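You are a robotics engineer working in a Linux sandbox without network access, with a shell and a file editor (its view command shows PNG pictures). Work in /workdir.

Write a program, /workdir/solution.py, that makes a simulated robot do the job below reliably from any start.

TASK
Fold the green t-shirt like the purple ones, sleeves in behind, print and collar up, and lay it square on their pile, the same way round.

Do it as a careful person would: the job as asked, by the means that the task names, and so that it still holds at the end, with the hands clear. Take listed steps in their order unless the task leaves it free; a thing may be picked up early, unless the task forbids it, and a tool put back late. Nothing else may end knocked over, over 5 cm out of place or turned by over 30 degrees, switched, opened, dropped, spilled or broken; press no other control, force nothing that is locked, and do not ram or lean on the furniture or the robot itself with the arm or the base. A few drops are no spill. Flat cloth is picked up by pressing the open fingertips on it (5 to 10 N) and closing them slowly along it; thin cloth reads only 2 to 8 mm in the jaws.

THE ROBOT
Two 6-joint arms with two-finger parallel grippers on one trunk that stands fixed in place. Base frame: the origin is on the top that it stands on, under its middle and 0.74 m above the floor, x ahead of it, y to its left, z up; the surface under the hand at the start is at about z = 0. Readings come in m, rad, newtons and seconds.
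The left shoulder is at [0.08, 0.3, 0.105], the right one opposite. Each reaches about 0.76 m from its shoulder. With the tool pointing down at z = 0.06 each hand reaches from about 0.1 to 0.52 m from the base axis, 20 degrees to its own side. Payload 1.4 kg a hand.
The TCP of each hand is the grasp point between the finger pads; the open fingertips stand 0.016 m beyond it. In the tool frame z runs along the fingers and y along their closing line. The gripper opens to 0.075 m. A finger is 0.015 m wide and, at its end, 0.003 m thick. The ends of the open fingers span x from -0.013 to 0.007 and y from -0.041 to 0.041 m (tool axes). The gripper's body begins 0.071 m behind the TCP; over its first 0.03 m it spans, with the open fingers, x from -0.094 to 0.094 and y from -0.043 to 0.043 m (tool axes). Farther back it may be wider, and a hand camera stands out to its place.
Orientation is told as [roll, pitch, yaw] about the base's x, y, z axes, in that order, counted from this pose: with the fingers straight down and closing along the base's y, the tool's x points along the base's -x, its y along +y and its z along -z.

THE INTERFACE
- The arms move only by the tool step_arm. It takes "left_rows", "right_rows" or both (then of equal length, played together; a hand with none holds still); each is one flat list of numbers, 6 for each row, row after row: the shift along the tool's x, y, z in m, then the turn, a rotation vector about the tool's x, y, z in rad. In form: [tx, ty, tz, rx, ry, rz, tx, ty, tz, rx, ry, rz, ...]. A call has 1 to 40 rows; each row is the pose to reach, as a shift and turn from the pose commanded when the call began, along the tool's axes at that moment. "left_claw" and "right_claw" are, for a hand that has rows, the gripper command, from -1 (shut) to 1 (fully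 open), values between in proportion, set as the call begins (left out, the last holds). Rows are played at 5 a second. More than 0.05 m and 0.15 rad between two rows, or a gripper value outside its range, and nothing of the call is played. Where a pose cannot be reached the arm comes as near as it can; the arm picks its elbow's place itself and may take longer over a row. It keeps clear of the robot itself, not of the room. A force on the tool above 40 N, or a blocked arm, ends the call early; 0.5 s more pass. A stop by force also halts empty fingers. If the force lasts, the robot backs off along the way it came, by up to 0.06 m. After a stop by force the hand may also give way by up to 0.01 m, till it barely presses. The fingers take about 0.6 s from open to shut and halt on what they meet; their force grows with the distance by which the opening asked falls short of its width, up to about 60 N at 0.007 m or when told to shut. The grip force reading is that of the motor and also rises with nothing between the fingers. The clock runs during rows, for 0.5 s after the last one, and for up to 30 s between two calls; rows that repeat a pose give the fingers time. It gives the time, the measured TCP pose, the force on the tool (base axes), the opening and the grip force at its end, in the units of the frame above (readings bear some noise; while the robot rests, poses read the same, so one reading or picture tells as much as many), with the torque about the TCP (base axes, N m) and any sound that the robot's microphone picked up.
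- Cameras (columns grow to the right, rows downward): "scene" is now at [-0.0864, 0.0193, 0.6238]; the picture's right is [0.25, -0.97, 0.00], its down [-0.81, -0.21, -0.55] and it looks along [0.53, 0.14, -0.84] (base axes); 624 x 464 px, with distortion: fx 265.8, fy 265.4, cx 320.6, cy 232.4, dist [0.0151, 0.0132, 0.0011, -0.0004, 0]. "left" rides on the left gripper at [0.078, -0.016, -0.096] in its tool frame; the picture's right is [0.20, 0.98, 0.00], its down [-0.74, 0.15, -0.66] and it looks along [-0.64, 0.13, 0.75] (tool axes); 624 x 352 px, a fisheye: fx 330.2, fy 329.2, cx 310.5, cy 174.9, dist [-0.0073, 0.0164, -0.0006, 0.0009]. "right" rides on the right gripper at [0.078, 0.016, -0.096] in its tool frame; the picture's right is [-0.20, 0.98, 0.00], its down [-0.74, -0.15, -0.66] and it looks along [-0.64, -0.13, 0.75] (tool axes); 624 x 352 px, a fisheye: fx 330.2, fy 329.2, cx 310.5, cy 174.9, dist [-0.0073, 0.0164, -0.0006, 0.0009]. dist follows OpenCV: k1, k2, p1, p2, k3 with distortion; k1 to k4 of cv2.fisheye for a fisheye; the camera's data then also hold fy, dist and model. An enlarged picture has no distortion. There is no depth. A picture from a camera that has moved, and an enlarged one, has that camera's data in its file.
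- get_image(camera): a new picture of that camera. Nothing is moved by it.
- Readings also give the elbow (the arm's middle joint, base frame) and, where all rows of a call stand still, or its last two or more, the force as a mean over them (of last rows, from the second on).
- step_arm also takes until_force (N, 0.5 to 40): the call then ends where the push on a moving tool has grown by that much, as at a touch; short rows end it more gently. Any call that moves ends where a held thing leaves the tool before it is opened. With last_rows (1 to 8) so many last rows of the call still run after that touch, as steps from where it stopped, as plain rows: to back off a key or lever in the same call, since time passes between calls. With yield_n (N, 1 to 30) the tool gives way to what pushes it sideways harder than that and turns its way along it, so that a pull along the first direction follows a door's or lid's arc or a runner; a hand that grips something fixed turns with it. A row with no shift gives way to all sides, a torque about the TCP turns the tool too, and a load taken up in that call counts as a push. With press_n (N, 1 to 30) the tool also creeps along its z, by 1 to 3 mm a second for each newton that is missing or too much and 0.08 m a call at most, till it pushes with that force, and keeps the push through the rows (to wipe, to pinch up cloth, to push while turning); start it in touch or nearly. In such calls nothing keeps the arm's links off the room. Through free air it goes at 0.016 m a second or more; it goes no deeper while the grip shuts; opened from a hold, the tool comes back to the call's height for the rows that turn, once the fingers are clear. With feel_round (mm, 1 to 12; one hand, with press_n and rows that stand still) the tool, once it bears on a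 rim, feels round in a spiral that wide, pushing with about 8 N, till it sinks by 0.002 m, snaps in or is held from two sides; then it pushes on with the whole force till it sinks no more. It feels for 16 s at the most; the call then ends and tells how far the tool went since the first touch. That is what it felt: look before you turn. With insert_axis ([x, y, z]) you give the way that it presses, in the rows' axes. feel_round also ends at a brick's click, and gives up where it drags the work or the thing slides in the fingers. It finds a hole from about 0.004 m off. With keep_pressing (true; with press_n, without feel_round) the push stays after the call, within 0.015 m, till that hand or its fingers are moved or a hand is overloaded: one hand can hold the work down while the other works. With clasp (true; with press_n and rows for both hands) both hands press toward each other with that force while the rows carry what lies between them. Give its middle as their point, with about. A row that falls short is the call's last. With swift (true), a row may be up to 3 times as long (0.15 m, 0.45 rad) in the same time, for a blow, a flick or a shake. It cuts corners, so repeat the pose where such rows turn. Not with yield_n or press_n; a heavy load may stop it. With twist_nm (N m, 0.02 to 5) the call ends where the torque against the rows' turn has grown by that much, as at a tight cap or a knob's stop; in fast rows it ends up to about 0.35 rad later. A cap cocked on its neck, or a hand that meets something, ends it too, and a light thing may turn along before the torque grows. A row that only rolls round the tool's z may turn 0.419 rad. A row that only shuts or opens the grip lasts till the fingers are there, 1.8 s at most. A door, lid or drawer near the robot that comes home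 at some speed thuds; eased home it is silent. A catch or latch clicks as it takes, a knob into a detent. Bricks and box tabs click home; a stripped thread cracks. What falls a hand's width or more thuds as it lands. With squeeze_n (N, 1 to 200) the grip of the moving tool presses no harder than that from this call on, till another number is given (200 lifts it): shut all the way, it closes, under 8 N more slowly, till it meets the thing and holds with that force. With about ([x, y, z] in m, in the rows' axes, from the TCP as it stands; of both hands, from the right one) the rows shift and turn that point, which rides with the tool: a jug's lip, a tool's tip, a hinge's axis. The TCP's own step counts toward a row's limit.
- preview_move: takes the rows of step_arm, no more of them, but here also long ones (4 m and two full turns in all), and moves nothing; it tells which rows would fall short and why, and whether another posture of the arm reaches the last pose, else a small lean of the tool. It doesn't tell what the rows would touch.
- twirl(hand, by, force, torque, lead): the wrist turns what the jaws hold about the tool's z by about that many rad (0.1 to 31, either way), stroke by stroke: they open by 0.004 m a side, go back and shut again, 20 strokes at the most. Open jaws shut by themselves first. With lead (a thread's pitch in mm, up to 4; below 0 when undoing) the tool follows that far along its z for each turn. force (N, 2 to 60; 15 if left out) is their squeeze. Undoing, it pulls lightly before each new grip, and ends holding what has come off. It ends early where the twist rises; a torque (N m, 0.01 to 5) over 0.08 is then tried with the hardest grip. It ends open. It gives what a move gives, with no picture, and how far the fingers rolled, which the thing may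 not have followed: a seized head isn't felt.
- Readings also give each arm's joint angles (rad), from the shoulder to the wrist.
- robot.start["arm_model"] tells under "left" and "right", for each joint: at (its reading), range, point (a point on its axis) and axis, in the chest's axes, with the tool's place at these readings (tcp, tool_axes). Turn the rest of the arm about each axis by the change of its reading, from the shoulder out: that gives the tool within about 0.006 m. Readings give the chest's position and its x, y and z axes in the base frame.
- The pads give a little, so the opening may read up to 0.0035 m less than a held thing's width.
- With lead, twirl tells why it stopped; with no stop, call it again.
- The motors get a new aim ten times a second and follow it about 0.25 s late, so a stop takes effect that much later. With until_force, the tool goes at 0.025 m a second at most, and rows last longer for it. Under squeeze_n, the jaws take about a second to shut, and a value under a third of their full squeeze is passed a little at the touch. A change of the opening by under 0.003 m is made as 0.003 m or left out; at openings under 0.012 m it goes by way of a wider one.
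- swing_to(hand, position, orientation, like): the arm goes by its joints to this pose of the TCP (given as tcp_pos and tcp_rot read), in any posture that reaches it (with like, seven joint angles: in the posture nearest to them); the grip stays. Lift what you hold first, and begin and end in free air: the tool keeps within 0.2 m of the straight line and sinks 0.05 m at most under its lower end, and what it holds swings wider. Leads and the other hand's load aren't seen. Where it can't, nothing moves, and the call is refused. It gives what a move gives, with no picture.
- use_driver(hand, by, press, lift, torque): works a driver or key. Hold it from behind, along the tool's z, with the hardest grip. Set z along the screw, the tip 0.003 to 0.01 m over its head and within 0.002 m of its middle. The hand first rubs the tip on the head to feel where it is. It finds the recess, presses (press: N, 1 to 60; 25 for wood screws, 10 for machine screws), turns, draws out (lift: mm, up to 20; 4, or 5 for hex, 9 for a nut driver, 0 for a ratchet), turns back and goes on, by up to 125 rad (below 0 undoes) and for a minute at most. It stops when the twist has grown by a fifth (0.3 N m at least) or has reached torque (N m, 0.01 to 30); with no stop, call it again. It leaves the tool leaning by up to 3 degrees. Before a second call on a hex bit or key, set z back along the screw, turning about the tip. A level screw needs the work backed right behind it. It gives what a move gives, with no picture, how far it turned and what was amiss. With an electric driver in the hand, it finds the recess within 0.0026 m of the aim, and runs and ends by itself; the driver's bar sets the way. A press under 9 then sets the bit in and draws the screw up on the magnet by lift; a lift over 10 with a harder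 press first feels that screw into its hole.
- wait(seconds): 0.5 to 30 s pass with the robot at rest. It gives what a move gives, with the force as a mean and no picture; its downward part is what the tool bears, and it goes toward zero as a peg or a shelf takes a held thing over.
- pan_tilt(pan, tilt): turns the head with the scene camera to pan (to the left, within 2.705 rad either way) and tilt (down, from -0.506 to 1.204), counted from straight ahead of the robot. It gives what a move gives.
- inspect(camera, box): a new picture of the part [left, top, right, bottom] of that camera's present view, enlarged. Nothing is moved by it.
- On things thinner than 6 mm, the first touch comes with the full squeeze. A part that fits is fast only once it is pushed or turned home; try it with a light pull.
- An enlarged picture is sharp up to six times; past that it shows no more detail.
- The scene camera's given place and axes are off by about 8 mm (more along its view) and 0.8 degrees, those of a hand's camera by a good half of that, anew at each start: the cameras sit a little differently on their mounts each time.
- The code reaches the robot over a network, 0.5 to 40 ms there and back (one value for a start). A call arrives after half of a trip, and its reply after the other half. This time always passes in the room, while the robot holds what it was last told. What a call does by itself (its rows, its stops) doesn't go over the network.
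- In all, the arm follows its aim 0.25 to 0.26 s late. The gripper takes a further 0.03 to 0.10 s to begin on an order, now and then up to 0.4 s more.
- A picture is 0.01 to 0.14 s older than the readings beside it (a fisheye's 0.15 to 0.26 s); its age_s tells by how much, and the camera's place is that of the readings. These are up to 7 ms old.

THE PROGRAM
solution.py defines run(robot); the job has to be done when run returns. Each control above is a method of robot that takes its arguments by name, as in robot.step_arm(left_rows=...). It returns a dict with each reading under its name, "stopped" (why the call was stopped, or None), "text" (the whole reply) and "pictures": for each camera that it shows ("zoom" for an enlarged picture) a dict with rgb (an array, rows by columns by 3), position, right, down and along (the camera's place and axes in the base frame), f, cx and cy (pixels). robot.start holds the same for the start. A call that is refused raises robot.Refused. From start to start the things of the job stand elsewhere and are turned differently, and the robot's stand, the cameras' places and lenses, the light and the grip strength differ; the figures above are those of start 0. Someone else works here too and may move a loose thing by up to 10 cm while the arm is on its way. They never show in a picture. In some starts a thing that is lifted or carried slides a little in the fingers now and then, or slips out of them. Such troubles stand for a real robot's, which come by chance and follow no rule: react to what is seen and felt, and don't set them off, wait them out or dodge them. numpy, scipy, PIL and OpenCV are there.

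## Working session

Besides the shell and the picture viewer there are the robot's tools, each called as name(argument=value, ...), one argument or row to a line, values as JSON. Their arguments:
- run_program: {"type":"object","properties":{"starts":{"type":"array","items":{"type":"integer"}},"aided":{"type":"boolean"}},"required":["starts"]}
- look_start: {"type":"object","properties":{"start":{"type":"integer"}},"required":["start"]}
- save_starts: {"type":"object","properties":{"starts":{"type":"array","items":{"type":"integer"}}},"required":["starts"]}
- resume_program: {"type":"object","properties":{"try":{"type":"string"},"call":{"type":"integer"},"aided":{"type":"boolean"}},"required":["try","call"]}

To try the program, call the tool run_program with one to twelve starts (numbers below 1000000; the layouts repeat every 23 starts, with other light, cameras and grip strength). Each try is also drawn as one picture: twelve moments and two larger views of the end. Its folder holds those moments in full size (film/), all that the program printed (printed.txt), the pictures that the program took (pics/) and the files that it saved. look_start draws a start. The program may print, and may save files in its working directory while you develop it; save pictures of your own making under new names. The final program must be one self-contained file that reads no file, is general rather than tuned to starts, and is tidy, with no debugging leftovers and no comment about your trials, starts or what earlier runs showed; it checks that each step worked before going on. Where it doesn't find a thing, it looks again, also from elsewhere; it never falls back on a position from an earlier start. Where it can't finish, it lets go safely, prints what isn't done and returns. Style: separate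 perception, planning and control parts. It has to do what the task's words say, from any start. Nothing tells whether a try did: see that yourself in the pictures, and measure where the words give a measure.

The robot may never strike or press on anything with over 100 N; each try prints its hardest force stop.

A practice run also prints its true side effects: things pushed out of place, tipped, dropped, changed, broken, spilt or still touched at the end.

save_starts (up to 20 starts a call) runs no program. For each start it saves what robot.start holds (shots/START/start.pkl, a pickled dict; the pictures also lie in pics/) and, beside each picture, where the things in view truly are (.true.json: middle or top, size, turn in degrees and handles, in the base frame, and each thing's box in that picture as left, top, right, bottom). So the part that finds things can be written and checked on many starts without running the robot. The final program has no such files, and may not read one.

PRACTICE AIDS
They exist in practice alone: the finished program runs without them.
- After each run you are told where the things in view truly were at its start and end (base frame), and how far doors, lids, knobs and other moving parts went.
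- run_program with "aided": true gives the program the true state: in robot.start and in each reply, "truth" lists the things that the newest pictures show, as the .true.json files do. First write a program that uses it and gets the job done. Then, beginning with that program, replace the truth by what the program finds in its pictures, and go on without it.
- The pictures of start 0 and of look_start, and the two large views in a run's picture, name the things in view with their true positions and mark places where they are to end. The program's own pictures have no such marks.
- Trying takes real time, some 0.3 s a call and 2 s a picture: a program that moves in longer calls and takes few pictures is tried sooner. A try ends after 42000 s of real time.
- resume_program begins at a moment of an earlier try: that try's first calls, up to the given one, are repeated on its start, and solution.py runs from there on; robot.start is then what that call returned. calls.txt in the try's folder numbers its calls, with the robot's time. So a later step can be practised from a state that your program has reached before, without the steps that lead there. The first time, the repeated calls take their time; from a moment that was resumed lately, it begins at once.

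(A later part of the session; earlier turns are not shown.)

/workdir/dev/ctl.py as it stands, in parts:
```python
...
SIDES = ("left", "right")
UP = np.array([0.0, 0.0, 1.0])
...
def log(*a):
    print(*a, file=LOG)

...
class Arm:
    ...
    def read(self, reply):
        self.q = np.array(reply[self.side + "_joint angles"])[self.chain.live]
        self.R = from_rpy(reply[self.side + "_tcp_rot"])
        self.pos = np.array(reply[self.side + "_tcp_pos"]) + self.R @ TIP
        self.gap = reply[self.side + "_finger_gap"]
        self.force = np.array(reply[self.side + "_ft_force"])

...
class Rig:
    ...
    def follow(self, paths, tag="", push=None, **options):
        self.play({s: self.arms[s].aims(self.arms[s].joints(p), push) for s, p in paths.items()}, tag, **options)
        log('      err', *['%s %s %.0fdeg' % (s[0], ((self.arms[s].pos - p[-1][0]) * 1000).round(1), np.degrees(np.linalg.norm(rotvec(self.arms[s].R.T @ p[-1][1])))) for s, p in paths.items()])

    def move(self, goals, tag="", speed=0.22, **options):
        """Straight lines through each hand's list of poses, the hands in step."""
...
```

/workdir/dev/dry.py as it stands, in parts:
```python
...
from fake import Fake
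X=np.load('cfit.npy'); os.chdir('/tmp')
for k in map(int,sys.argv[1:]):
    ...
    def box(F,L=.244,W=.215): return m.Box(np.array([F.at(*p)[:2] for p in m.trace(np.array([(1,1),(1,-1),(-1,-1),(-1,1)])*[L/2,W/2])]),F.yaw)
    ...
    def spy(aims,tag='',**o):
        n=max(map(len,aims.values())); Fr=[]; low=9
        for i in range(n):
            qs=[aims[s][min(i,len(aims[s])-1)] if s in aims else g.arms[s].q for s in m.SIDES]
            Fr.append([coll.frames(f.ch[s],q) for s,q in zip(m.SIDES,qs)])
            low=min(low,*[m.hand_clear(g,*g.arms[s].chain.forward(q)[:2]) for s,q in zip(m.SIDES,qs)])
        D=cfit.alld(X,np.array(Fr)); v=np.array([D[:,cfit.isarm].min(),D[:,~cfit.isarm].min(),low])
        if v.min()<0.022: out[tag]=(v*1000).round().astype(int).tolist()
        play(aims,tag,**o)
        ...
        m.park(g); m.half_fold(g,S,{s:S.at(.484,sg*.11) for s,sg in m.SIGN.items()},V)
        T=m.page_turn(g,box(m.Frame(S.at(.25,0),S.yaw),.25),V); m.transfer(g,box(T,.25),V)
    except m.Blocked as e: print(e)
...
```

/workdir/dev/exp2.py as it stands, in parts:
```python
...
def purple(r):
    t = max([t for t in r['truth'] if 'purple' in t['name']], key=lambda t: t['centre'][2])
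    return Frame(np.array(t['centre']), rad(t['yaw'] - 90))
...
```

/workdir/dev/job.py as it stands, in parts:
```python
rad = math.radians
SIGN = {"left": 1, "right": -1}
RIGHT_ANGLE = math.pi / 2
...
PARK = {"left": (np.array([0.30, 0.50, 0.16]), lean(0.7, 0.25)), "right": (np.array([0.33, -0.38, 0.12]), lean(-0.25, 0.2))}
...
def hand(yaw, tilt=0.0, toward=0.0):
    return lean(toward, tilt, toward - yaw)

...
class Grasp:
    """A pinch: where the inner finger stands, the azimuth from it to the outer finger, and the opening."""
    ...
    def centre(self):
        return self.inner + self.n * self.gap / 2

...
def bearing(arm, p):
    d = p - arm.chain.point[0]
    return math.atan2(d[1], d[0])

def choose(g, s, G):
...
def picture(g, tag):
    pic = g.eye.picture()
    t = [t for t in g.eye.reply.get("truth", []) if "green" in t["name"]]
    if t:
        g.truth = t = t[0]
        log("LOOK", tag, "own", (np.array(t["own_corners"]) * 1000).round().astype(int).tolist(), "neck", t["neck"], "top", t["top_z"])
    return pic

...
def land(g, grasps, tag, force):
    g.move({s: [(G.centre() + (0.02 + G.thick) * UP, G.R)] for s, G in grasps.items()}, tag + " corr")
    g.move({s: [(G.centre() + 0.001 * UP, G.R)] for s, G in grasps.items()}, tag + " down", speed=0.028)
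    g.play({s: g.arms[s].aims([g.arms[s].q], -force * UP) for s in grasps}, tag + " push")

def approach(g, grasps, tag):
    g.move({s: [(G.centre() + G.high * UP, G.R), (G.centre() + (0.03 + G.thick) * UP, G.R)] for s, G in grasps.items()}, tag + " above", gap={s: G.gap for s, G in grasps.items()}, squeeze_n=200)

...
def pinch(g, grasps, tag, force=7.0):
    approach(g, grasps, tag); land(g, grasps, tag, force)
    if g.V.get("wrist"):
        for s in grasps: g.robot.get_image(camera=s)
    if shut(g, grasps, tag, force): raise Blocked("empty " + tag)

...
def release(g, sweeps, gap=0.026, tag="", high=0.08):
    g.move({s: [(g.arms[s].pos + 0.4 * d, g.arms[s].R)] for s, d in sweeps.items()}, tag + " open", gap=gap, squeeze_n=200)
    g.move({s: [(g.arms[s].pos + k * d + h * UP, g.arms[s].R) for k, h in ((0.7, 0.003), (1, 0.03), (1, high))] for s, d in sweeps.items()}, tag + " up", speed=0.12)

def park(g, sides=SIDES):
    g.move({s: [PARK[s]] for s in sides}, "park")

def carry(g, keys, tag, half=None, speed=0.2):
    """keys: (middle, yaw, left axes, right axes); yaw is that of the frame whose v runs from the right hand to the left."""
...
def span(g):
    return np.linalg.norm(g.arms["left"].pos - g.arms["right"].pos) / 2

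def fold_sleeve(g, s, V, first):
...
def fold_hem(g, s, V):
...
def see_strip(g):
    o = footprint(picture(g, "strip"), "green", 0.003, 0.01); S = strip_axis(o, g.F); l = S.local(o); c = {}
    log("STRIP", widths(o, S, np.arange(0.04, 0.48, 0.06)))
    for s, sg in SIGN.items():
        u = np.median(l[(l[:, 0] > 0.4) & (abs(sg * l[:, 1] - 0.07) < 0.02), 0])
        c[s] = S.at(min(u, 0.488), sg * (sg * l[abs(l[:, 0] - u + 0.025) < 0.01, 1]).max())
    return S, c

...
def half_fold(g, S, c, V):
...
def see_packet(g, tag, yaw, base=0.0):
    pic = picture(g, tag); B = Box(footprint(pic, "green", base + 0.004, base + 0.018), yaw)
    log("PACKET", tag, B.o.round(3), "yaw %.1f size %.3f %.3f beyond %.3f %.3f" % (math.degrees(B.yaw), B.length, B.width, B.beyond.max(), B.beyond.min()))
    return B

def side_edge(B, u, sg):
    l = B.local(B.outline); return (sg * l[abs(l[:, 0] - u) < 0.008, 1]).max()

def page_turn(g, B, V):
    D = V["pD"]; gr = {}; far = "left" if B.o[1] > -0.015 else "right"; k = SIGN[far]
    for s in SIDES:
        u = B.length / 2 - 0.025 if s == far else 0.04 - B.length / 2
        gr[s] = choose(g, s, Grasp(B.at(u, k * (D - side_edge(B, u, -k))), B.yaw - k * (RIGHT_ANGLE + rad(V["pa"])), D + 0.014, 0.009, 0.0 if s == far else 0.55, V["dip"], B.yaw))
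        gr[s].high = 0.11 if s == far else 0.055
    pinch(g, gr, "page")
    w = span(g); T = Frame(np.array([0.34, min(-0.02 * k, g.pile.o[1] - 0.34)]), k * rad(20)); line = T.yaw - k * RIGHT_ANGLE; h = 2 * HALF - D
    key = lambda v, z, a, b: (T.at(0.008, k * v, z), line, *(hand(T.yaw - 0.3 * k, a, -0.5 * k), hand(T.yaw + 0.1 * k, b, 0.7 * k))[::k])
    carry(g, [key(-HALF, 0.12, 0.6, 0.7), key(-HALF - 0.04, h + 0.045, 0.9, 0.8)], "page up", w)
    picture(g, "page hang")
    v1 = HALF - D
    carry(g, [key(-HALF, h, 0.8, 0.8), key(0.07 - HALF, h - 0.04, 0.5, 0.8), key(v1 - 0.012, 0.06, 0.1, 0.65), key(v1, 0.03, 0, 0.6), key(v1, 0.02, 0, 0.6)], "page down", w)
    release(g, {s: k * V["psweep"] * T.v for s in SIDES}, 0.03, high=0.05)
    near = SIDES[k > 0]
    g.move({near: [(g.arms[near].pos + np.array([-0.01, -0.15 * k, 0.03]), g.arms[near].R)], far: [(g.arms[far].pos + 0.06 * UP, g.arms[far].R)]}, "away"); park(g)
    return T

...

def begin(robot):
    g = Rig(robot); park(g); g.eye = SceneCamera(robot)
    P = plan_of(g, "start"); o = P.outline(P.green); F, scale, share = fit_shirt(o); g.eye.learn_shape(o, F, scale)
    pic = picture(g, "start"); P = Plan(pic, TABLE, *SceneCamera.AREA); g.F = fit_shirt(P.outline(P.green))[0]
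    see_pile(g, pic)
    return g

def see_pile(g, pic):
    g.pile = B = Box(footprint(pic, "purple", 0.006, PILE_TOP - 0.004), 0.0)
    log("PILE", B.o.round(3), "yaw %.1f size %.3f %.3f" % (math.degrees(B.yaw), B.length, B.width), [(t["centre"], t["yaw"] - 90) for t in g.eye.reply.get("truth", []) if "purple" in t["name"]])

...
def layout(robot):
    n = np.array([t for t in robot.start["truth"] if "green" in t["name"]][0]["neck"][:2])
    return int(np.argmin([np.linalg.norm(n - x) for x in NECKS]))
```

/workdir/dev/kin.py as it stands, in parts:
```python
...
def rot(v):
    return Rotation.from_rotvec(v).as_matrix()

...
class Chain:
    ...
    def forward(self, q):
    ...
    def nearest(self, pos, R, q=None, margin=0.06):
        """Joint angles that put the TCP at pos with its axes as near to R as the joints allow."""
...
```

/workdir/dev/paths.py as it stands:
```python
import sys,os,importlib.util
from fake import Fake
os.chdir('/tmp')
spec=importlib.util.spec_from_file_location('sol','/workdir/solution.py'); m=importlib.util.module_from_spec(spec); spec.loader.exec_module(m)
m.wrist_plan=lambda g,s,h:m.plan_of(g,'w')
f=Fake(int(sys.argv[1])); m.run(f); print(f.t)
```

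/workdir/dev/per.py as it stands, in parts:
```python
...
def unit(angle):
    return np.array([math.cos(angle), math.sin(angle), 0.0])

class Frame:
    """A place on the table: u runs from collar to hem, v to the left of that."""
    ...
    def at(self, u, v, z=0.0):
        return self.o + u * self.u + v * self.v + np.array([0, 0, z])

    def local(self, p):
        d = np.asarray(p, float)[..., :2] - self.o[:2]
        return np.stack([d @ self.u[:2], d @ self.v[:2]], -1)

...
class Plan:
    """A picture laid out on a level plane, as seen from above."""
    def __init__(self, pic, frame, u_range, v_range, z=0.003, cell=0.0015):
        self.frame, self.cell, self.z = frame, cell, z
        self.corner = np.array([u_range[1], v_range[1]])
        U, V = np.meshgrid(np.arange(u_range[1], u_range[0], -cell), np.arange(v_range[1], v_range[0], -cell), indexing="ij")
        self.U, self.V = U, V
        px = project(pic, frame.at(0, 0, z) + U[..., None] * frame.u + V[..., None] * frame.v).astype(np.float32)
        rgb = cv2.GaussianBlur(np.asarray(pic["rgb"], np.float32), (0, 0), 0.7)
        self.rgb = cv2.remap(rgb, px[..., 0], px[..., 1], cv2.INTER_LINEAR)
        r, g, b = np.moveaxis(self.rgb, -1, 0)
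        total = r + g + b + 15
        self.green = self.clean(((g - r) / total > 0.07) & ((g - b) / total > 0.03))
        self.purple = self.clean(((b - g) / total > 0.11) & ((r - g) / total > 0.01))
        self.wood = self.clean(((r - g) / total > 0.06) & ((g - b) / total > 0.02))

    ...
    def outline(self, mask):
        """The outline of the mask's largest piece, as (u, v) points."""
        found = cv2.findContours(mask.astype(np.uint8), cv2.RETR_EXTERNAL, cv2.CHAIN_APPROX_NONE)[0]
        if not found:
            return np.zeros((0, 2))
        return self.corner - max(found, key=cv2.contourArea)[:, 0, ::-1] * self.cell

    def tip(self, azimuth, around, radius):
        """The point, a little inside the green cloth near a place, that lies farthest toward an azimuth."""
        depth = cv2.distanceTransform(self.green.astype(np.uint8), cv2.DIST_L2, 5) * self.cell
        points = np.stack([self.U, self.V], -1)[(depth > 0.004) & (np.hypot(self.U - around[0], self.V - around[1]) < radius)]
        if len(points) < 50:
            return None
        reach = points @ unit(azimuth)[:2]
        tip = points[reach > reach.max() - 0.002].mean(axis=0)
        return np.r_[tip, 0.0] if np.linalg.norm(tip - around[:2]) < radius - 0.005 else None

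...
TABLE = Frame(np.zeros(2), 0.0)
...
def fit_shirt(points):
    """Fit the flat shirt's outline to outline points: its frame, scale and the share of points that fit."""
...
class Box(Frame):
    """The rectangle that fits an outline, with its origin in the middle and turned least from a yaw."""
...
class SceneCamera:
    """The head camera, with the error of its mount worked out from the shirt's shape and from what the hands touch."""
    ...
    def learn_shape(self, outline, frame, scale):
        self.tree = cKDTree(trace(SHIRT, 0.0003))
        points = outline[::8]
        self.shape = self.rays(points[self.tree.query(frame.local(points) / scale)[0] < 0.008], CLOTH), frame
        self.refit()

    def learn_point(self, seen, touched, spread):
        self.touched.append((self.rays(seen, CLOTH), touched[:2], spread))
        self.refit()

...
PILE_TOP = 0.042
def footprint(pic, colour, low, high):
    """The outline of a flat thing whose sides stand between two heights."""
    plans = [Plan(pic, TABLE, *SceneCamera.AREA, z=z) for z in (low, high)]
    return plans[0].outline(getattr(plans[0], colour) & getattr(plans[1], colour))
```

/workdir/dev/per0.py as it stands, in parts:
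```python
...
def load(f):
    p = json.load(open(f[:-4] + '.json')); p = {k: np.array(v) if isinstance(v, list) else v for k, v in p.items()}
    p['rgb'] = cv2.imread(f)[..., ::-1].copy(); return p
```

View /workdir/pics/m.png

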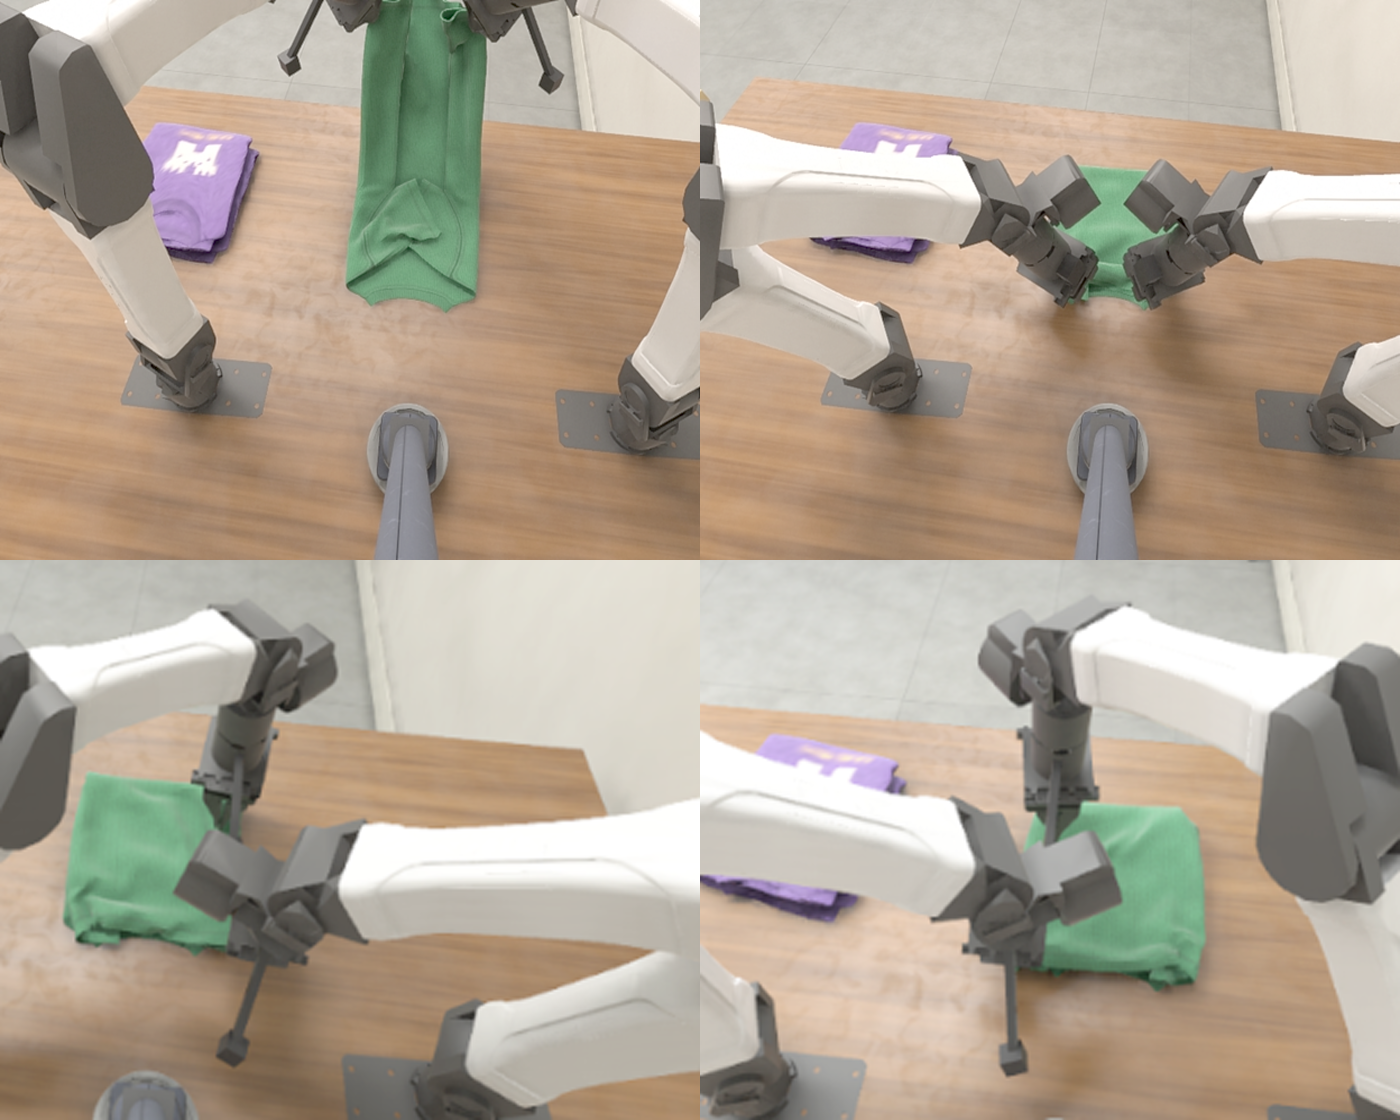

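```bash
cd /workdir/dev; cp job.py old/job_014.py; python3 - <<'E'
s=open('job.py').read()
s=s.replace('(G.centre() + (0.03 + G.thick) * UP, G.R)]','(G.centre() + (0.045 + G.thick) * UP, G.R)]').replace('''for s, G in grasps.items()}, tag + " corr")''','''for s, G in grasps.items()}, tag + " corr", speed=0.07)''')
a=s.index("def page_turn"); b=s.index("def begin")
s=s[:a]+'''def press_on(g, poses, gap, tag):
    g.move({s: [(p + 0.08 * UP, R), (p + 0.045 * UP, R)] for s, (p, R) in poses.items()}, tag + " above", gap=gap)
    g.move({s: [(p + 0.028 * UP, R)] for s, (p, R) in poses.items()}, tag + " corr", speed=0.07)
    g.move({s: [(p + 0.004 * UP, R)] for s, (p, R) in poses.items()}, tag + " down", speed=0.03, push=-3 * UP)

def slide(g, poses, centre, to, angle, depth, tag):
    n = math.ceil(abs(angle) / 0.11); paths = {}
    for s, (p, R) in poses.items():
        z = g.arms[s].pos[2] - depth
        paths[s] = [(centre + (to - centre) * t + rot(angle * t * UP) @ (p - centre) + z * UP, rot(angle * t * UP) @ R) for t in np.arange(1, n + 1) / n]
    g.follow(paths, tag)
    g.move({s: [(g.arms[s].pos + 0.07 * UP, g.arms[s].R)] for s in poses}, tag + " up", speed=0.12)

def spin_two(g, B, V):
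    c = B.o; to = np.array([0.33, min(0.0, g.pile.o[1] - 0.33), 0])
    for k in range(2):
        poses = {s: (c + sg * V["radius"] * unit(B.yaw + rad(45)), hand(B.yaw - rad(45), 0.15, B.yaw + rad(45) + (math.pi if sg > 0 else 0))) for s, sg in SIGN.items()}
        press_on(g, poses, V["sgap"], "spin"); slide(g, poses, c, to, rad(95), V["depth"], "spin"); c = to
        picture(g, "spun")
    park(g)

def spin_one(g, B, V):
    s = "right"; poses = {s: (B.o, hand(bearing(g.arms[s], B.o) - rad(95)))}
    press_on(g, poses, 0.075, "spin"); slide(g, poses, B.o, B.o, rad(190), V["depth"], "spin"); park(g, [s])

def end_edge(B, v, end):
    l = B.local(B.outline); return (end * l[abs(l[:, 1] - v) < 0.008, 0]).max()

def pinch_end(g, B, end, V, tag):
    a = rad(V["ta"]); du, dv = V["tbite"]; gr = {}
    for s, sg in SIGN.items():
        v = sg * (side_edge(B, end * (B.length / 2 - 0.045), sg) - dv); u = end * (end_edge(B, v, end) - du)
        yaw = -end * sg * a if a < 1.2 else -sg * a
        gr[s] = choose(g, s, Grasp(B.at(u, v), B.yaw + sg * (RIGHT_ANGLE - end * a), V["tgap"], 0.009, 0.4 if a > 1.2 else 0.0, V["dip"], B.yaw + yaw))
    pinch(g, gr, tag)
    return gr["left"].yaw - B.yaw, gr["right"].yaw - B.yaw

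def flip(g, B, V):
    yl, yr = pinch_end(g, B, -1, V, "flip"); w = span(g); h = B.length - V["tbite"][0]; T = Frame(np.array([0.33, 0.0]), 0.0); u1 = B.length / 2 - V["tbite"][0]
    key = lambda u, z, t: (T.at(u, 0, z), T.yaw, hand(yl, t, -1.0), hand(yr, t, 1.0))
    carry(g, [key(-0.09, 0.12, 0.5), key(-0.15, h + 0.05, 0.7)], "flip up", w); picture(g, "flip hang")
    carry(g, [key(-0.12, h, 0.7), key(-0.05, h - 0.04, 0.7), key(u1 - 0.012, 0.06, 0.5), key(u1, 0.03, 0.45), key(u1, 0.018, 0.45)], "flip down", w)
    release(g, {s: V["tsweep"] * T.u for s in SIDES}, 0.03); park(g)

def transfer(g, B, end, V):
    yl, yr = pinch_end(g, B, end, V, "transfer"); du = V["tbite"][0]; P = g.pile
    w = span(g); h = B.length - du; u = end * (B.length / 2 - du)
    R = lambda F, l, r: (hand(F.yaw + yl, l, -0.9), hand(F.yaw + yr, r, 0.95))
    carry(g, [(B.at(0.7 * u, 0, 0.12), B.yaw, *R(B, 0.45, 0.45)), (B.at(0.02, 0, h + 0.1), B.yaw, *R(B, 0.8, 0.9))], "lift", w)
    picture(g, "hang")
    arm = g.arms["right"]; z = PILE_TOP + h
    reaches = lambda p: np.linalg.norm(arm.chain.nearest(p, R(P, 0, 1.5)[1])[1] - p) < 0.002
    top = next(x for x in np.arange(P.length / 2 + 0.03, -0.1, -0.005) if reaches(P.at(x, -w, z + 0.02))); log("top u %.3f" % top)
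    u1 = du + 0.008 - 0.122; f = lambda t: top + (u1 - top) * t
    carry(g, [(P.at(top - 0.08, -0.03, z + 0.05), P.yaw, *R(P, 0.8, 1.4)), (P.at(top, 0, z + 0.02), P.yaw, *R(P, 0.9, 1.5)), (P.at(f(0.25), 0, z - 0.03), P.yaw, *R(P, 0.7, 1.3)),
              (P.at(f(0.95), 0, PILE_TOP + 0.06), P.yaw, *R(P, 0.4, 0.8)), (P.at(u1, 0, PILE_TOP + 0.03), P.yaw, *R(P, 0.4, 0.7)), (P.at(u1, 0, PILE_TOP + 0.02), P.yaw, *R(P, 0.4, 0.7))], "drape", w)
    picture(g, "draped")
    if end > 0: release(g, {s: -V["tsweep"] * P.u for s in SIDES}, 0.03)
    else: release(g, {s: 0.02 * unit(P.yaw + sg * (RIGHT_ANGLE + rad(V["ta"]))) for s, sg in SIGN.items()}, 0.05)
    g.move({"right": [(np.array([0.3, 0.0, 0.18]), hand(0.3, 0.5, 0.9)), PARK["right"]], "left": [(g.arms["left"].pos + 0.03 * UP, g.arms["left"].R), PARK["left"]]}, "park")

'''+s[b:]
open('job.py','w').write(s)
s=open('dry.py').read()
s=s.replace("T=m.page_turn(g,box(m.Frame(S.at(.25,0),S.yaw),.25),V); m.transfer(g,box(T,.25),V)","B=box(m.Frame(S.at(.25,0),S.yaw)); m.see_packet=lambda g,tag,*a:B if tag=='folded' else box(m.Frame(np.array([.33,0]),0)); m.finish(g,V)")
s=s.replace("Fr=[]; low=9","Fr=[]; low=bar=9").replace("            low=min(low","            a,b=[(lambda p,R:p+BAR@R.T)(*f.ch[s].forward(q)[:2]) for s,q in zip(m.SIDES,qs)]; bar=min(bar,cdist(a,b).min())\n            low=min(low").replace(".min(),low])",".min(),low,bar-0.015])")
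s=s.replace("X=np.load","from scipy.spatial.distance import cdist\nBAR=np.array([(x,y,z) for x in np.linspace(-.097,.097,13) for y in np.linspace(-.043,.043,5) for z in(-.071,-.088,-.105)])\nX=np.load")
open('dry.py','w').write(s)
E
cat > e10.py <<'E'
def variant(k):
    V = dict(D=0.026, more=0.0, hD=0.03, hu=0.02, over=0.018, high=0.005, hsweep=0.03, drag=0.0, short=0.008, bsweep=0.025, wrist=1, dip=0.08, tsweep=0.045,
             ta=90, tbite=(0.04, 0.022), tgap=0.05, radius=0.1, sgap=0.02, depth=(0.005, 0.011)[k % 2])
    V.update([dict(ba=15, bend=160, bite=(0.012, 0.028), bgap=0.04, bdir=110), dict(ba=45, bend=135, bite=(0.024, 0.028), bgap=0.04, bdir=150), dict(ba=70, bend=110, bite=(0.034, 0.024), bgap=0.04, bdir=175, bsweep=0.04)][k % 3])
    V["route"] = {0: "", 1: "", 2: "", 3: "one", 4: "one", 5: "two", 6: "two", 7: "two", 8: "two"}.get(k, "flip")
    if k == 1: V.update(ta=0, tbite=(0.025, 0.032), tgap=0.046)
    if k == 2: V.update(ta=45, tbite=(0.035, 0.035), tgap=0.05)
    return V
def finish(g, V):
    B = see_packet(g, "folded", g.F.yaw); r = V["route"]
    if r == "flip": flip(g, B, V); B = see_packet(g, "flipped", 0)
    if r: (spin_one if r == "one" else spin_two)(g, B, V); B = see_packet(g, "turned", 0)
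    transfer(g, B, 1 if r in ("one", "two") else -1, V)
    B = see_packet(g, "placed", g.pile.yaw, PILE_TOP); log("RESULT", g.pile.local(B.o).round(3), round(math.degrees(B.yaw - g.pile.yaw), 1))
def main(robot):
    k = layout(robot); g = begin(robot); g.V = V = variant(k); log(k, V)
    for s in ("right", "left"): fold_sleeve(g, s, V, s == "right")
    see_pile(g, picture(g, "pile"))
    for s in ("right", "left"): fold_hem(g, s, V)
    half_fold(g, *see_strip(g), V); finish(g, V)
E
cat kin.py ctl.py per.py job.py e10.py > ../solution.py; python3 dry.py 0 1 2 3 4 5 6 7 8 9 11 13 2>&1 | cut -c1-330; cd ../runs; for d in 014_start{0,1,2,7,11,6}; do grep PILE $d/log.txt | tail -1; done
```

```text
0 53 {'park': [202, 9, 72, 174]} ['top u 0.057']
1 48 {'half push': [95, 289, 6, 67], 'half shut': [91, 284, 8, 61]} ['top u 0.087']
2 51 {'half push': [95, 286, -12, 70], 'half shut': [104, 284, -10, 76], 'transfer above': [16, 110, 127, -13], 'transfer corr': [25, 134, 103, -8], 'transfer down': [26, 126, 75, -7], 'transfer push': [28, 109, 64, -6], 'transfer shut': [17, 133, 63, -12], 'lift': [50, 140, 114, -11]} ['top u 0.152']
3 72 {'park': [198, 5, 65, 173]} ['top u 0.152']
4 68 {'half push': [82, 276, 20, 53], 'half shut': [72, 271, 21, 41], 'transfer push': [71, 251, -13, 50], 'transfer shut': [93, 231, -10, 66], ' up': [25, 11, 88, 29]} ['top u 0.152']
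5 77 {'half push': [103, 295, 1, 78], 'half shut': [111, 293, 2, 84]} ['top u 0.077']
6 82 {'park': [201, 5, 84, 174], 'transfer push': [68, 250, -13, 47], 'transfer shut': [94, 230, -10, 67]} ['top u 0.112']
7 78 {' up': [-2, -1, 63, 49], 'park': [17, 18, 137, 92]} ['top u 0.152']
8 77 {'half push': [98, 291, -11, 73], 'half shut': [104, 288, -9, 76], 'spin up': [-5, 161, 110, -12], 'park': [74, 118, 138, 19], ' up': [26, 17, 62, 53]} ['top u 0.112']
9 103 {'park': [212, 7, 71, 180]} ['top u 0.112']
11 99 {'half down': [105, 282, 18, 81], 'half push': [106, 280, -15, 81], 'half shut': [108, 274, -14, 81], 'flip down': [66, 102, 17, 40]} ['top u 0.152']
13 99 {} ['top u 0.117']
PILE [0.427 0.411 0.   ] yaw -2.8 size 0.174 0.197 [([0.46, 0.408, 0.031], -1.0), ([0.454, 0.401, 0.01], -3.0)]
PILE [0.376 0.406 0.   ] yaw 6.0 size 0.178 0.203 [([0.408, 0.405, 0.031], 9.0), ([0.403, 0.398, 0.01], 6.0)]
PILE [0.367 0.368 0.   ] yaw -3.7 size 0.177 0.200 [([0.393, 0.363, 0.031], -1.0), ([0.387, 0.357, 0.01], -4.0)]
PILE [0.343 0.424 0.   ] yaw -5.8 size 0.200 0.194 [([0.362, 0.417, 0.031], -3.0), ([0.356, 0.411, 0.01], -6.0)]
PILE [0.408 0.293 0.   ] yaw 6.5 size 0.179 0.202 [([0.433, 0.299, 0.031], 10.0), ([0.428, 0.291, 0.01], 7.0)]
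PILE [0.461 0.352 0.   ] yaw -6.2 size 0.173 0.198 [([0.489, 0.35, 0.031], -4.0), ([0.483, 0.344, 0.01], -6.0)]
```

```bash
cd /workdir/dev; cat per0.py | head -12; cat > t2.py <<'E'
import glob
from per0 import load
exec(open('kin.py').read()); exec(open('per.py').read())
ims=[]
for k in (0,1,2,6,7,11):
    pic=load(sorted(glob.glob(f'../runs/014_start{k}/pics/*zoom.png'))[0])
    P=Plan(pic,TABLE,(0.18,0.65),(0.13,0.6),z=0.042,cell=0.0011)
    im=P.rgb[...,::-1].astype(np.uint8).copy()
    cv2.drawContours(im,cv2.findContours(P.purple.astype(np.uint8),cv2.RETR_LIST,cv2.CHAIN_APPROX_NONE)[0],-1,(0,255,255),1); ims.append(im)
cv2.imwrite('../pics/m.png',np.vstack([np.hstack(ims[:3]),np.hstack(ims[3:])]))
E
python3 t2.py; python3 -c "
import json;print([t for t in json.load(open('/workdir/shots/0/pics/000_scene.true.json'))['things'] if 'purple' in t['name']])"
```

```text
import cv2, numpy as np, pickle, json
def project(pic, P):
    d = P - pic['position']
    x, y, z = d @ pic['right'], d @ pic['down'], d @ pic['along']
    z = np.maximum(z, 1e-3)
    x, y = x / z, y / z
    if pic.get('model') == 'radial':
        k1, k2, p1, p2, k3 = pic['dist']; r2 = x * x + y * y
        s = 1 + k1 * r2 + k2 * r2 ** 2 + k3 * r2 ** 3
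        x, y = x * s + 2 * p1 * x * y + p2 * (r2 + 2 * x * x), y * s + p1 * (r2 + 2 * y * y) + 2 * p2 * x * y
    elif pic.get('model') == 'fisheye':
        r = np.hypot(x, y) + 1e-9; t = np.arctan(r); k = pic['dist']
[{'name': 'folded purple t-shirt', 'centre': [0.46, 0.408, 0.031], 'size': [0.215, 0.244, 0.021], 'yaw': 89.0, 'tilt': 0, 'foot_top_z': [0.021, 0.041], 'box': [222, 145, 281, 206]}, {'name': 'folded purple t-shirt', 'centre': [0.454, 0.401, 0.01], 'size': [0.215, 0.244, 0.021], 'yaw': 87.0, 'tilt': 0, 'foot_top_z': [0.0, 0.021], 'box': [222, 165, 282, 213]}]
```

View /workdir/pics/m.png

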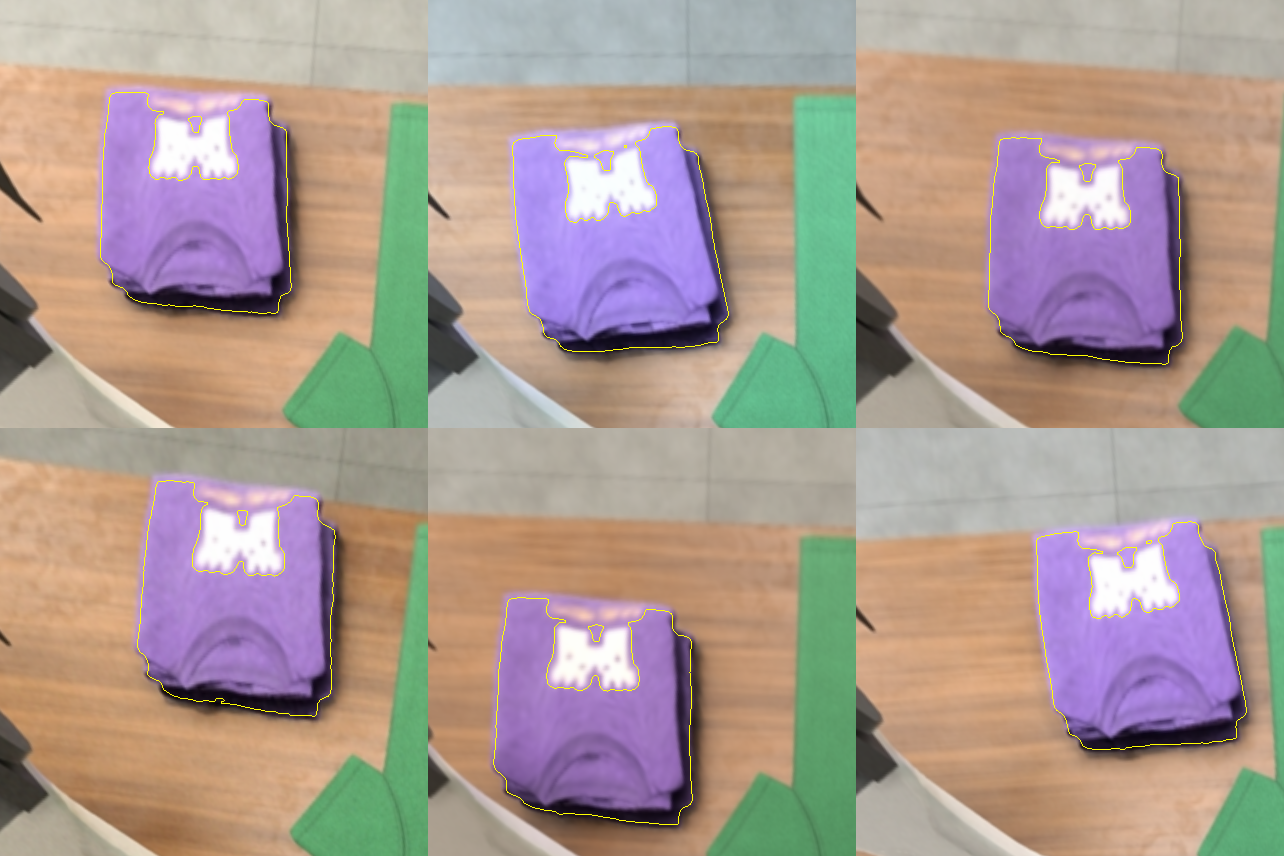

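```bash
cd /workdir/dev; python3 - <<'E'
s=open('per.py').read()
s=s.replace("return plans[0].outline(getattr(plans[0], colour) & getattr(plans[1], colour))","return plans[0].outline(plans[0].printed(colour) & plans[1].printed(colour))")
s=s.replace('''    def tip(self,''','''    def printed(self, colour):
        """The largest piece of a colour, with the print that lies within it."""
        mask = getattr(self, colour)
        hull = np.zeros(mask.shape, np.uint8)
        cells = np.round((self.corner - self.outline(mask)) / self.cell).astype(np.int32)
        if len(cells):
            cv2.fillConvexPoly(hull, cv2.convexHull(cells[:, ::-1].copy()), 1)
        white = cv2.dilate((self.rgb.min(axis=2) > 170).astype(np.uint8) & hull, np.ones((49, 49), np.uint8)) > 0
        return (hull > 0) & (mask | white)

    def tip(self,''').replace("((b - g) / total > 0.11)","((b - g) / total > 0.075)")
open('per.py','w').write(s)
E
cat > t2.py <<'E'
import glob,json
from per0 import load
exec(open('kin.py').read()); exec(open('per.py').read())
for k in (0,1,2,3,4,5,6,7,8,9,11,13):
    pic=load(sorted(glob.glob(f'../runs/014_start{k}/pics/*zoom.png'))[0]); T=json.load(open(f'../shots/{k}/pics/000_scene.true.json'))['things']
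    class R:
        def pan_tilt(s,**a): pass
        def get_image(s,**a): return dict(pictures=dict(scene=pic,zoom=pic))
        inspect=get_image
    e=SceneCamera(R()); t=[x for x in T if 'green' in x['name']][0]; c=np.array(t['own_corners'])
    def fit():
        P=Plan(e.picture(),TABLE,*e.AREA); o=P.outline(P.green); F,s,sh=fit_shirt(o); return o,F,s
    e.learn_shape(*fit()); n=np.array(t['neck']); h=c[:2].mean(0); TF=Frame(n,math.atan2(*(h-n)[1::-1]))
    for sg in(-1,1):
        o,F,s=fit(); e.learn_point(F.at(.1*s,sg*.275*s),TF.at(.1,sg*.275),0.004)
    t=max([x for x in T if 'purple' in x['name']],key=lambda t:t['centre'][2]); PF=Frame(np.array(t['centre']),math.radians(t['yaw']-90))
    B=Box(footprint(e.picture(),'purple',0.013,0.035),0); print(k,(PF.local(B.o)*1000).round(),round(math.degrees(B.yaw-PF.yaw),1),round(B.length,3),round(B.width,3))
E
python3 t2.py
```

```text
0 [-8.  2.] -2.1 0.231 0.205
1 [-7.  2.] -2.9 0.234 0.209
2 [-5.  3.] -2.7 0.231 0.206
3 [-7.  2.] -2.6 0.231 0.207
4 [-7.  1.] -2.7 0.23 0.206
5 [-8.  3.] -1.3 0.233 0.208
6 [-6.  1.] -2.0 0.231 0.205
7 [-7.  4.] -2.0 0.231 0.207
8 [-4.  3.] -2.7 0.231 0.206
9 [-2.  2.] -2.5 0.23 0.207
11 [-5. -1.] -3.0 0.234 0.206
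13 [-7.  2.] -1.8 0.232 0.207
```

```bash
cd /workdir/dev; sed -i 's/"purple", 0.006, PILE_TOP - 0.004/"purple", 0.013, 0.035/' job.py; sed -i 's/ta=45, tbite=(0.035, 0.035), tgap=0.05/ta=15, tbite=(0.03, 0.04), tgap=0.05/' e10.py; cat kin.py ctl.py per.py job.py e10.py > ../solution.py; python3 dry.py 2; python3 paths.py 9
cat > sum.sh <<'E'
# sum.sh run pattern [width]
cd /workdir/runs; for d in $(ls -d $1_start* | sort -V); do echo "#${d#*start}"; grep -h "$2" $d/log.txt | sed 's/  */ /g; s/\.\([] ]\)/\1/g; s/\[ /[/g; s/ \]/]/g; s/PINCH //; s/PACKET //' | cut -c1-${3:-140}; done
E
```

```text
2 49 {'half push': [95, 286, -12, 70], 'half shut': [104, 284, -10, 76], 'transfer shut': [34, 116, 65, 19]} ['top u 0.152']
178.10000000000002
```

run_program(
  starts=[0,1,2,3,4,5,6,7,8,9,11,13],
  aided=true,
)

```text
start 0: the program ran to its end; ended at 102 s after 89 calls; force stops 0; side effects: none; picture: runs/015_start0/film.png
truly, at the start (base frame, m): green t-shirt middle [0.311, 0.027, 0.002], its own corners (two of the hem, then the upper outer ends) [[0.586, 0.185, 0.002], [0.554, -0.178, 0.003], [0.16, -0.235, 0.003], [0.209, 0.311, 0.003]], the middle of its top edge [0.088, 0.047, 0.002], 100% lying open; folded purple t-shirt middle [0.46, 0.408, 0.031], turned 89.0 degrees; folded purple t-shirt middle [0.454, 0.401, 0.01], turned 87.0 degrees
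truly, at the end (base frame, m): green t-shirt middle [0.333, 0.028, 0.012], its own corners (two of the hem, then the upper outer ends) [[0.227, 0.114, 0.005], [0.231, -0.045, 0.006], [0.32, 0.075, 0.011], [0.307, -0.016, 0.014]], the middle of its top edge [0.214, 0.036, 0.002], 31% lying open; folded purple t-shirt middle [0.46, 0.408, 0.031], turned 89.0 degrees; folded purple t-shirt middle [0.454, 0.401, 0.01], turned 87.0 degrees
ERR Blocked("park: rm can: row 23 (row 23: the arm would meet the robot's body; short by 0.007 m and 0.105 rad)")

start 1: the program ran to its end; ended at 140 s after 157 calls; force stops 0; side effects: none; picture: runs/015_start1/film.png
truly, at the start (base frame, m): green t-shirt middle [0.33, 0.027, 0.002], its own corners (two of the hem, then the upper outer ends) [[0.588, 0.212, 0.002], [0.591, -0.153, 0.003], [0.205, -0.248, 0.003], [0.201, 0.301, 0.003]], the middle of its top edge [0.106, 0.025, 0.002], 100% lying open; folded purple t-shirt middle [0.408, 0.405, 0.031], turned 99.0 degrees; folded purple t-shirt middle [0.403, 0.398, 0.01], turned 96.0 degrees
truly, at the end (base frame, m): green t-shirt middle [0.406, 0.356, 0.049], its own corners (two of the hem, then the upper outer ends) [[0.317, 0.466, 0.045], [0.361, 0.304, 0.058], [0.348, 0.337, 0.052], [0.436, 0.277, 0.034]], the middle of its top edge [0.333, 0.232, 0.002], 32% lying open; folded purple t-shirt middle [0.408, 0.405, 0.031], turned 99.0 degrees; folded purple t-shirt middle [0.403, 0.398, 0.01], turned 96.0 degrees

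start 2: the program ran to its end; ended at 155 s after 136 calls; force stops 0; side effects: none; picture: runs/015_start2/film.png
truly, at the start (base frame, m): green t-shirt middle [0.317, -0.022, 0.002], its own corners (two of the hem, then the upper outer ends) [[0.589, 0.14, 0.002], [0.562, -0.223, 0.003], [0.169, -0.286, 0.003], [0.211, 0.261, 0.003]], the middle of its top edge [0.093, -0.005, 0.002], 100% lying open; folded purple t-shirt middle [0.393, 0.363, 0.031], turned 89.0 degrees; folded purple t-shirt middle [0.387, 0.357, 0.01], turned 86.0 degrees
truly, at the end (base frame, m): green t-shirt middle [0.433, 0.305, 0.043], its own corners (two of the hem, then the upper outer ends) [[0.302, 0.421, 0.043], [0.293, 0.314, 0.043], [0.409, 0.272, 0.049], [0.482, 0.227, 0.013]], the middle of its top edge [0.376, 0.182, 0.002], 36% lying open; folded purple t-shirt middle [0.392, 0.363, 0.031], turned 89.0 degrees; folded purple t-shirt middle [0.387, 0.357, 0.01], turned 86.0 degrees

start 3: the program ran to its end; ended at 113 s after 130 calls; force stops 0; side effects: none; picture: runs/015_start3/film.png
truly, at the start (base frame, m): green t-shirt middle [0.299, 0.016, 0.002], its own corners (two of the hem, then the upper outer ends) [[0.581, 0.161, 0.002], [0.531, -0.2, 0.003], [0.136, -0.238, 0.003], [0.211, 0.306, 0.003]], the middle of its top edge [0.077, 0.047, 0.002], 100% lying open; folded purple t-shirt middle [0.432, 0.361, 0.031], turned 83.0 degrees; folded purple t-shirt middle [0.425, 0.356, 0.01], turned 80.0 degrees
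truly, at the end (base frame, m): green t-shirt middle [0.332, 0.013, 0.011], its own corners (two of the hem, then the upper outer ends) [[0.231, 0.106, 0.005], [0.22, -0.077, 0.006], [0.314, 0.047, 0.007], [0.308, -0.027, 0.013]], the middle of its top edge [0.213, 0.021, 0.002], 31% lying open; folded purple t-shirt middle [0.432, 0.361, 0.031], turned 83.0 degrees; folded purple t-shirt middle [0.425, 0.356, 0.01], turned 80.0 degrees
ERR Blocked("stopped in row 5 (right hand): the arm was blocked (arm near the robot's body); the commanded pose is now the m

start 4: the program ran to its end; ended at 154 s after 161 calls; force stops 0; side effects: none; picture: runs/015_start4/film.png
truly, at the start (base frame, m): green t-shirt middle [0.305, -0.035, 0.002], its own corners (two of the hem, then the upper outer ends) [[0.567, 0.145, 0.002], [0.563, -0.219, 0.003], [0.176, -0.308, 0.003], [0.181, 0.241, 0.003]], the middle of its top edge [0.081, -0.033, 0.002], 100% lying open; folded purple t-shirt middle [0.379, 0.356, 0.031], turned 83.0 degrees; folded purple t-shirt middle [0.372, 0.35, 0.01], turned 80.0 degrees
truly, at the end (base frame, m): green t-shirt middle [0.39, 0.315, 0.057], its own corners (two of the hem, then the upper outer ends) [[0.251, 0.349, 0.054], [0.3, 0.43, 0.078], [0.356, 0.301, 0.056], [0.418, 0.397, 0.067]], the middle of its top edge [0.341, 0.25, 0.058], 28% lying open; folded purple t-shirt middle [0.379, 0.356, 0.031], turned 83.0 degrees; folded purple t-shirt middle [0.372, 0.35, 0.01], turned 80.0 degrees
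ERR Blocked('stopped in row 7 (left hand): the arm was blocked (arm near the other arm); the commanded pose is now the measu

start 5: the program ran to its end; ended at 163 s after 136 calls; force stops 0; side effects: none; picture: runs/015_start5/film.png
truly, at the start (base frame, m): green t-shirt middle [0.325, 0.017, 0.002], its own corners (two of the hem, then the upper outer ends) [[0.585, 0.199, 0.002], [0.584, -0.166, 0.003], [0.197, -0.257, 0.003], [0.198, 0.292, 0.003]], the middle of its top edge [0.101, 0.018, 0.002], 100% lying open; folded purple t-shirt middle [0.461, 0.394, 0.031], turned 88.0 degrees; folded purple t-shirt middle [0.455, 0.388, 0.01], turned 86.0 degrees
truly, at the end (base frame, m): green t-shirt middle [0.448, 0.414, 0.056], its own corners (two of the hem, then the upper outer ends) [[0.359, 0.36, 0.056], [0.321, 0.479, 0.033], [0.45, 0.369, 0.078], [0.476, 0.451, 0.059]], the middle of its top edge [0.36, 0.384, 0.06], 24% lying open; folded purple t-shirt middle [0.461, 0.394, 0.031], turned 88.0 degrees; folded purple t-shirt middle [0.455, 0.388, 0.01], turned 86.0 degrees

start 6: the program ran to its end; ended at 131 s after 100 calls; force stops 0; side effects: night tee is still touched; picture: runs/015_start6/film.png
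truly, at the start (base frame, m): green t-shirt middle [0.306, 0.006, 0.002], its own corners (two of the hem, then the upper outer ends) [[0.588, 0.153, 0.002], [0.539, -0.209, 0.003], [0.143, -0.249, 0.003], [0.216, 0.296, 0.003]], the middle of its top edge [0.084, 0.036, 0.002], 100% lying open; folded purple t-shirt middle [0.489, 0.35, 0.031], turned 86.0 degrees; folded purple t-shirt middle [0.483, 0.344, 0.01], turned 84.0 degrees
truly, at the end (base frame, m): green t-shirt middle [0.321, -0.016, 0.01], its own corners (two of the hem, then the upper outer ends) [[0.427, -0.114, 0.006], [0.429, 0.089, 0.006], [0.324, -0.055, 0.005], [0.348, 0.034, 0.011]], the middle of its top edge [0.435, -0.05, 0.002], 31% lying open; folded purple t-shirt middle [0.483, 0.344, 0.01], turned 84.0 degrees; folded purple t-shirt middle [0.489, 0.35, 0.031], turned 86.0 degrees
ERR Blocked('empty transfer')

start 7: the program ran to its end; ended at 155 s after 143 calls; force stops 0; side effects: none; picture: runs/015_start7/film.png
truly, at the start (base frame, m): green t-shirt middle [0.304, 0.017, 0.002], its own corners (two of the hem, then the upper outer ends) [[0.573, 0.187, 0.002], [0.555, -0.177, 0.003], [0.164, -0.251, 0.003], [0.191, 0.298, 0.003]], the middle of its top edge [0.081, 0.028, 0.002], 100% lying open; folded purple t-shirt middle [0.362, 0.417, 0.031], turned 87.0 degrees; folded purple t-shirt middle [0.356, 0.411, 0.01], turned 84.0 degrees
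truly, at the end (base frame, m): green t-shirt middle [0.386, 0.414, 0.053], its own corners (two of the hem, then the upper outer ends) [[0.239, 0.373, 0.062], [0.254, 0.494, 0.063], [0.4, 0.379, 0.064], [0.412, 0.26, 0.001]], the middle of its top edge [0.385, 0.469, 0.093], 31% lying open; folded purple t-shirt middle [0.362, 0.416, 0.031], turned 87.0 degrees; folded purple t-shirt middle [0.356, 0.411, 0.01], turned 84.0 degrees
ERR Blocked(' up: arm can: row 6 (row 6: the arm would meet the other arm; short by 0.011 m and 0.017 rad)')

start 8: the program ran to its end; ended at 175 s after 135 calls; force stops 0; side effects: none; picture: runs/015_start8/film.png
truly, at the start (base frame, m): green t-shirt middle [0.315, 0.022, 0.002], its own corners (two of the hem, then the upper outer ends) [[0.59, 0.179, 0.002], [0.556, -0.184, 0.003], [0.162, -0.239, 0.003], [0.214, 0.307, 0.003]], the middle of its top edge [0.092, 0.043, 0.002], 100% lying open; folded purple t-shirt middle [0.396, 0.414, 0.031], turned 90.0 degrees; folded purple t-shirt middle [0.391, 0.408, 0.01], turned 87.0 degrees
truly, at the end (base frame, m): green t-shirt middle [0.426, 0.438, 0.058], its own corners (two of the hem, then the upper outer ends) [[0.29, 0.37, 0.066], [0.301, 0.493, 0.074], [0.462, 0.46, 0.082], [0.436, 0.455, 0.096]], the middle of its top edge [0.396, 0.527, 0.043], 30% lying open; folded purple t-shirt middle [0.396, 0.413, 0.031], turned 90.0 degrees; folded purple t-shirt middle [0.39, 0.407, 0.01], turned 87.0 degrees

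start 9: the program ran to its end; ended at 119 s after 255 calls; force stops 0; side effects: none; picture: runs/015_start9/film.png
truly, at the start (base frame, m): green t-shirt middle [0.317, 0.012, 0.002], its own corners (two of the hem, then the upper outer ends) [[0.586, 0.18, 0.002], [0.567, -0.184, 0.003], [0.176, -0.255, 0.003], [0.205, 0.293, 0.003]], the middle of its top edge [0.094, 0.024, 0.002], 100% lying open; folded purple t-shirt middle [0.444, 0.38, 0.031], turned 89.0 degrees; folded purple t-shirt middle [0.439, 0.374, 0.01], turned 87.0 degrees
truly, at the end (base frame, m): green t-shirt middle [0.362, -0.051, 0.012], its own corners (two of the hem, then the upper outer ends) [[0.249, 0.057, 0.01], [0.216, -0.134, 0.002], [0.374, 0.01, 0.01], [0.342, -0.118, 0.014]], the middle of its top edge [0.254, -0.015, 0.002], 30% lying open; folded purple t-shirt middle [0.444, 0.38, 0.031], turned 89.0 degrees; folded purple t-shirt middle [0.439, 0.374, 0.01], turned 87.0 degrees
ERR Blocked('no pose left [0.266 0.053 0.   ]')

start 11: the program ran to its end; ended at 162 s after 123 calls; force stops 0; side effects: night tee is still touched; picture: runs/015_start11/film.png
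truly, at the start (base frame, m): green t-shirt middle [0.325, -0.034, 0.002], its own corners (two of the hem, then the upper outer ends) [[0.572, 0.165, 0.002], [0.597, -0.199, 0.003], [0.217, -0.317, 0.003], [0.18, 0.231, 0.003]], the middle of its top edge [0.102, -0.05, 0.002], 100% lying open; folded purple t-shirt middle [0.433, 0.299, 0.031], turned 100.0 degrees; folded purple t-shirt middle [0.428, 0.291, 0.01], turned 97.0 degrees
truly, at the end (base frame, m): green t-shirt middle [0.342, -0.025, 0.014], its own corners (two of the hem, then the upper outer ends) [[0.24, -0.055, 0.02], [0.243, 0.013, 0.016], [0.328, -0.07, 0.01], [0.345, 0.041, 0.017]], the middle of its top edge [0.433, -0.019, 0.002], 24% lying open; folded purple t-shirt middle [0.428, 0.291, 0.01], turned 97.0 degrees; folded purple t-shirt middle [0.433, 0.299, 0.031], turned 100.0 degrees
ERR Blocked('empty transfer')

start 13: the program ran to its end; ended at 117 s after 368 calls; force stops 0; side effects: none; picture: runs/015_start13/film.png
truly, at the start (base frame, m): green t-shirt middle [0.308, 0.03, 0.002], its own corners (two of the hem, then the upper outer ends) [[0.578, 0.198, 0.002], [0.557, -0.167, 0.003], [0.166, -0.237, 0.003], [0.197, 0.311, 0.003]], the middle of its top edge [0.084, 0.043, 0.002], 100% lying open; folded purple t-shirt middle [0.431, 0.39, 0.031], turned 88.0 degrees; folded purple t-shirt middle [0.425, 0.384, 0.01], turned 86.0 degrees
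truly, at the end (base frame, m): green t-shirt middle [0.344, -0.017, 0.011], its own corners (two of the hem, then the upper outer ends) [[0.251, 0.058, 0.005], [0.222, -0.083, 0.005], [0.341, 0.02, 0.006], [0.326, -0.053, 0.016]], the middle of its top edge [0.223, 0.0, 0.002], 33% lying open; folded purple t-shirt middle [0.431, 0.39, 0.031], turned 88.0 degrees; folded purple t-shirt middle [0.425, 0.384, 0.01], turned 86.0 degrees
ERR Blocked('no pose left [0.252 0.075 0.   ]')
```

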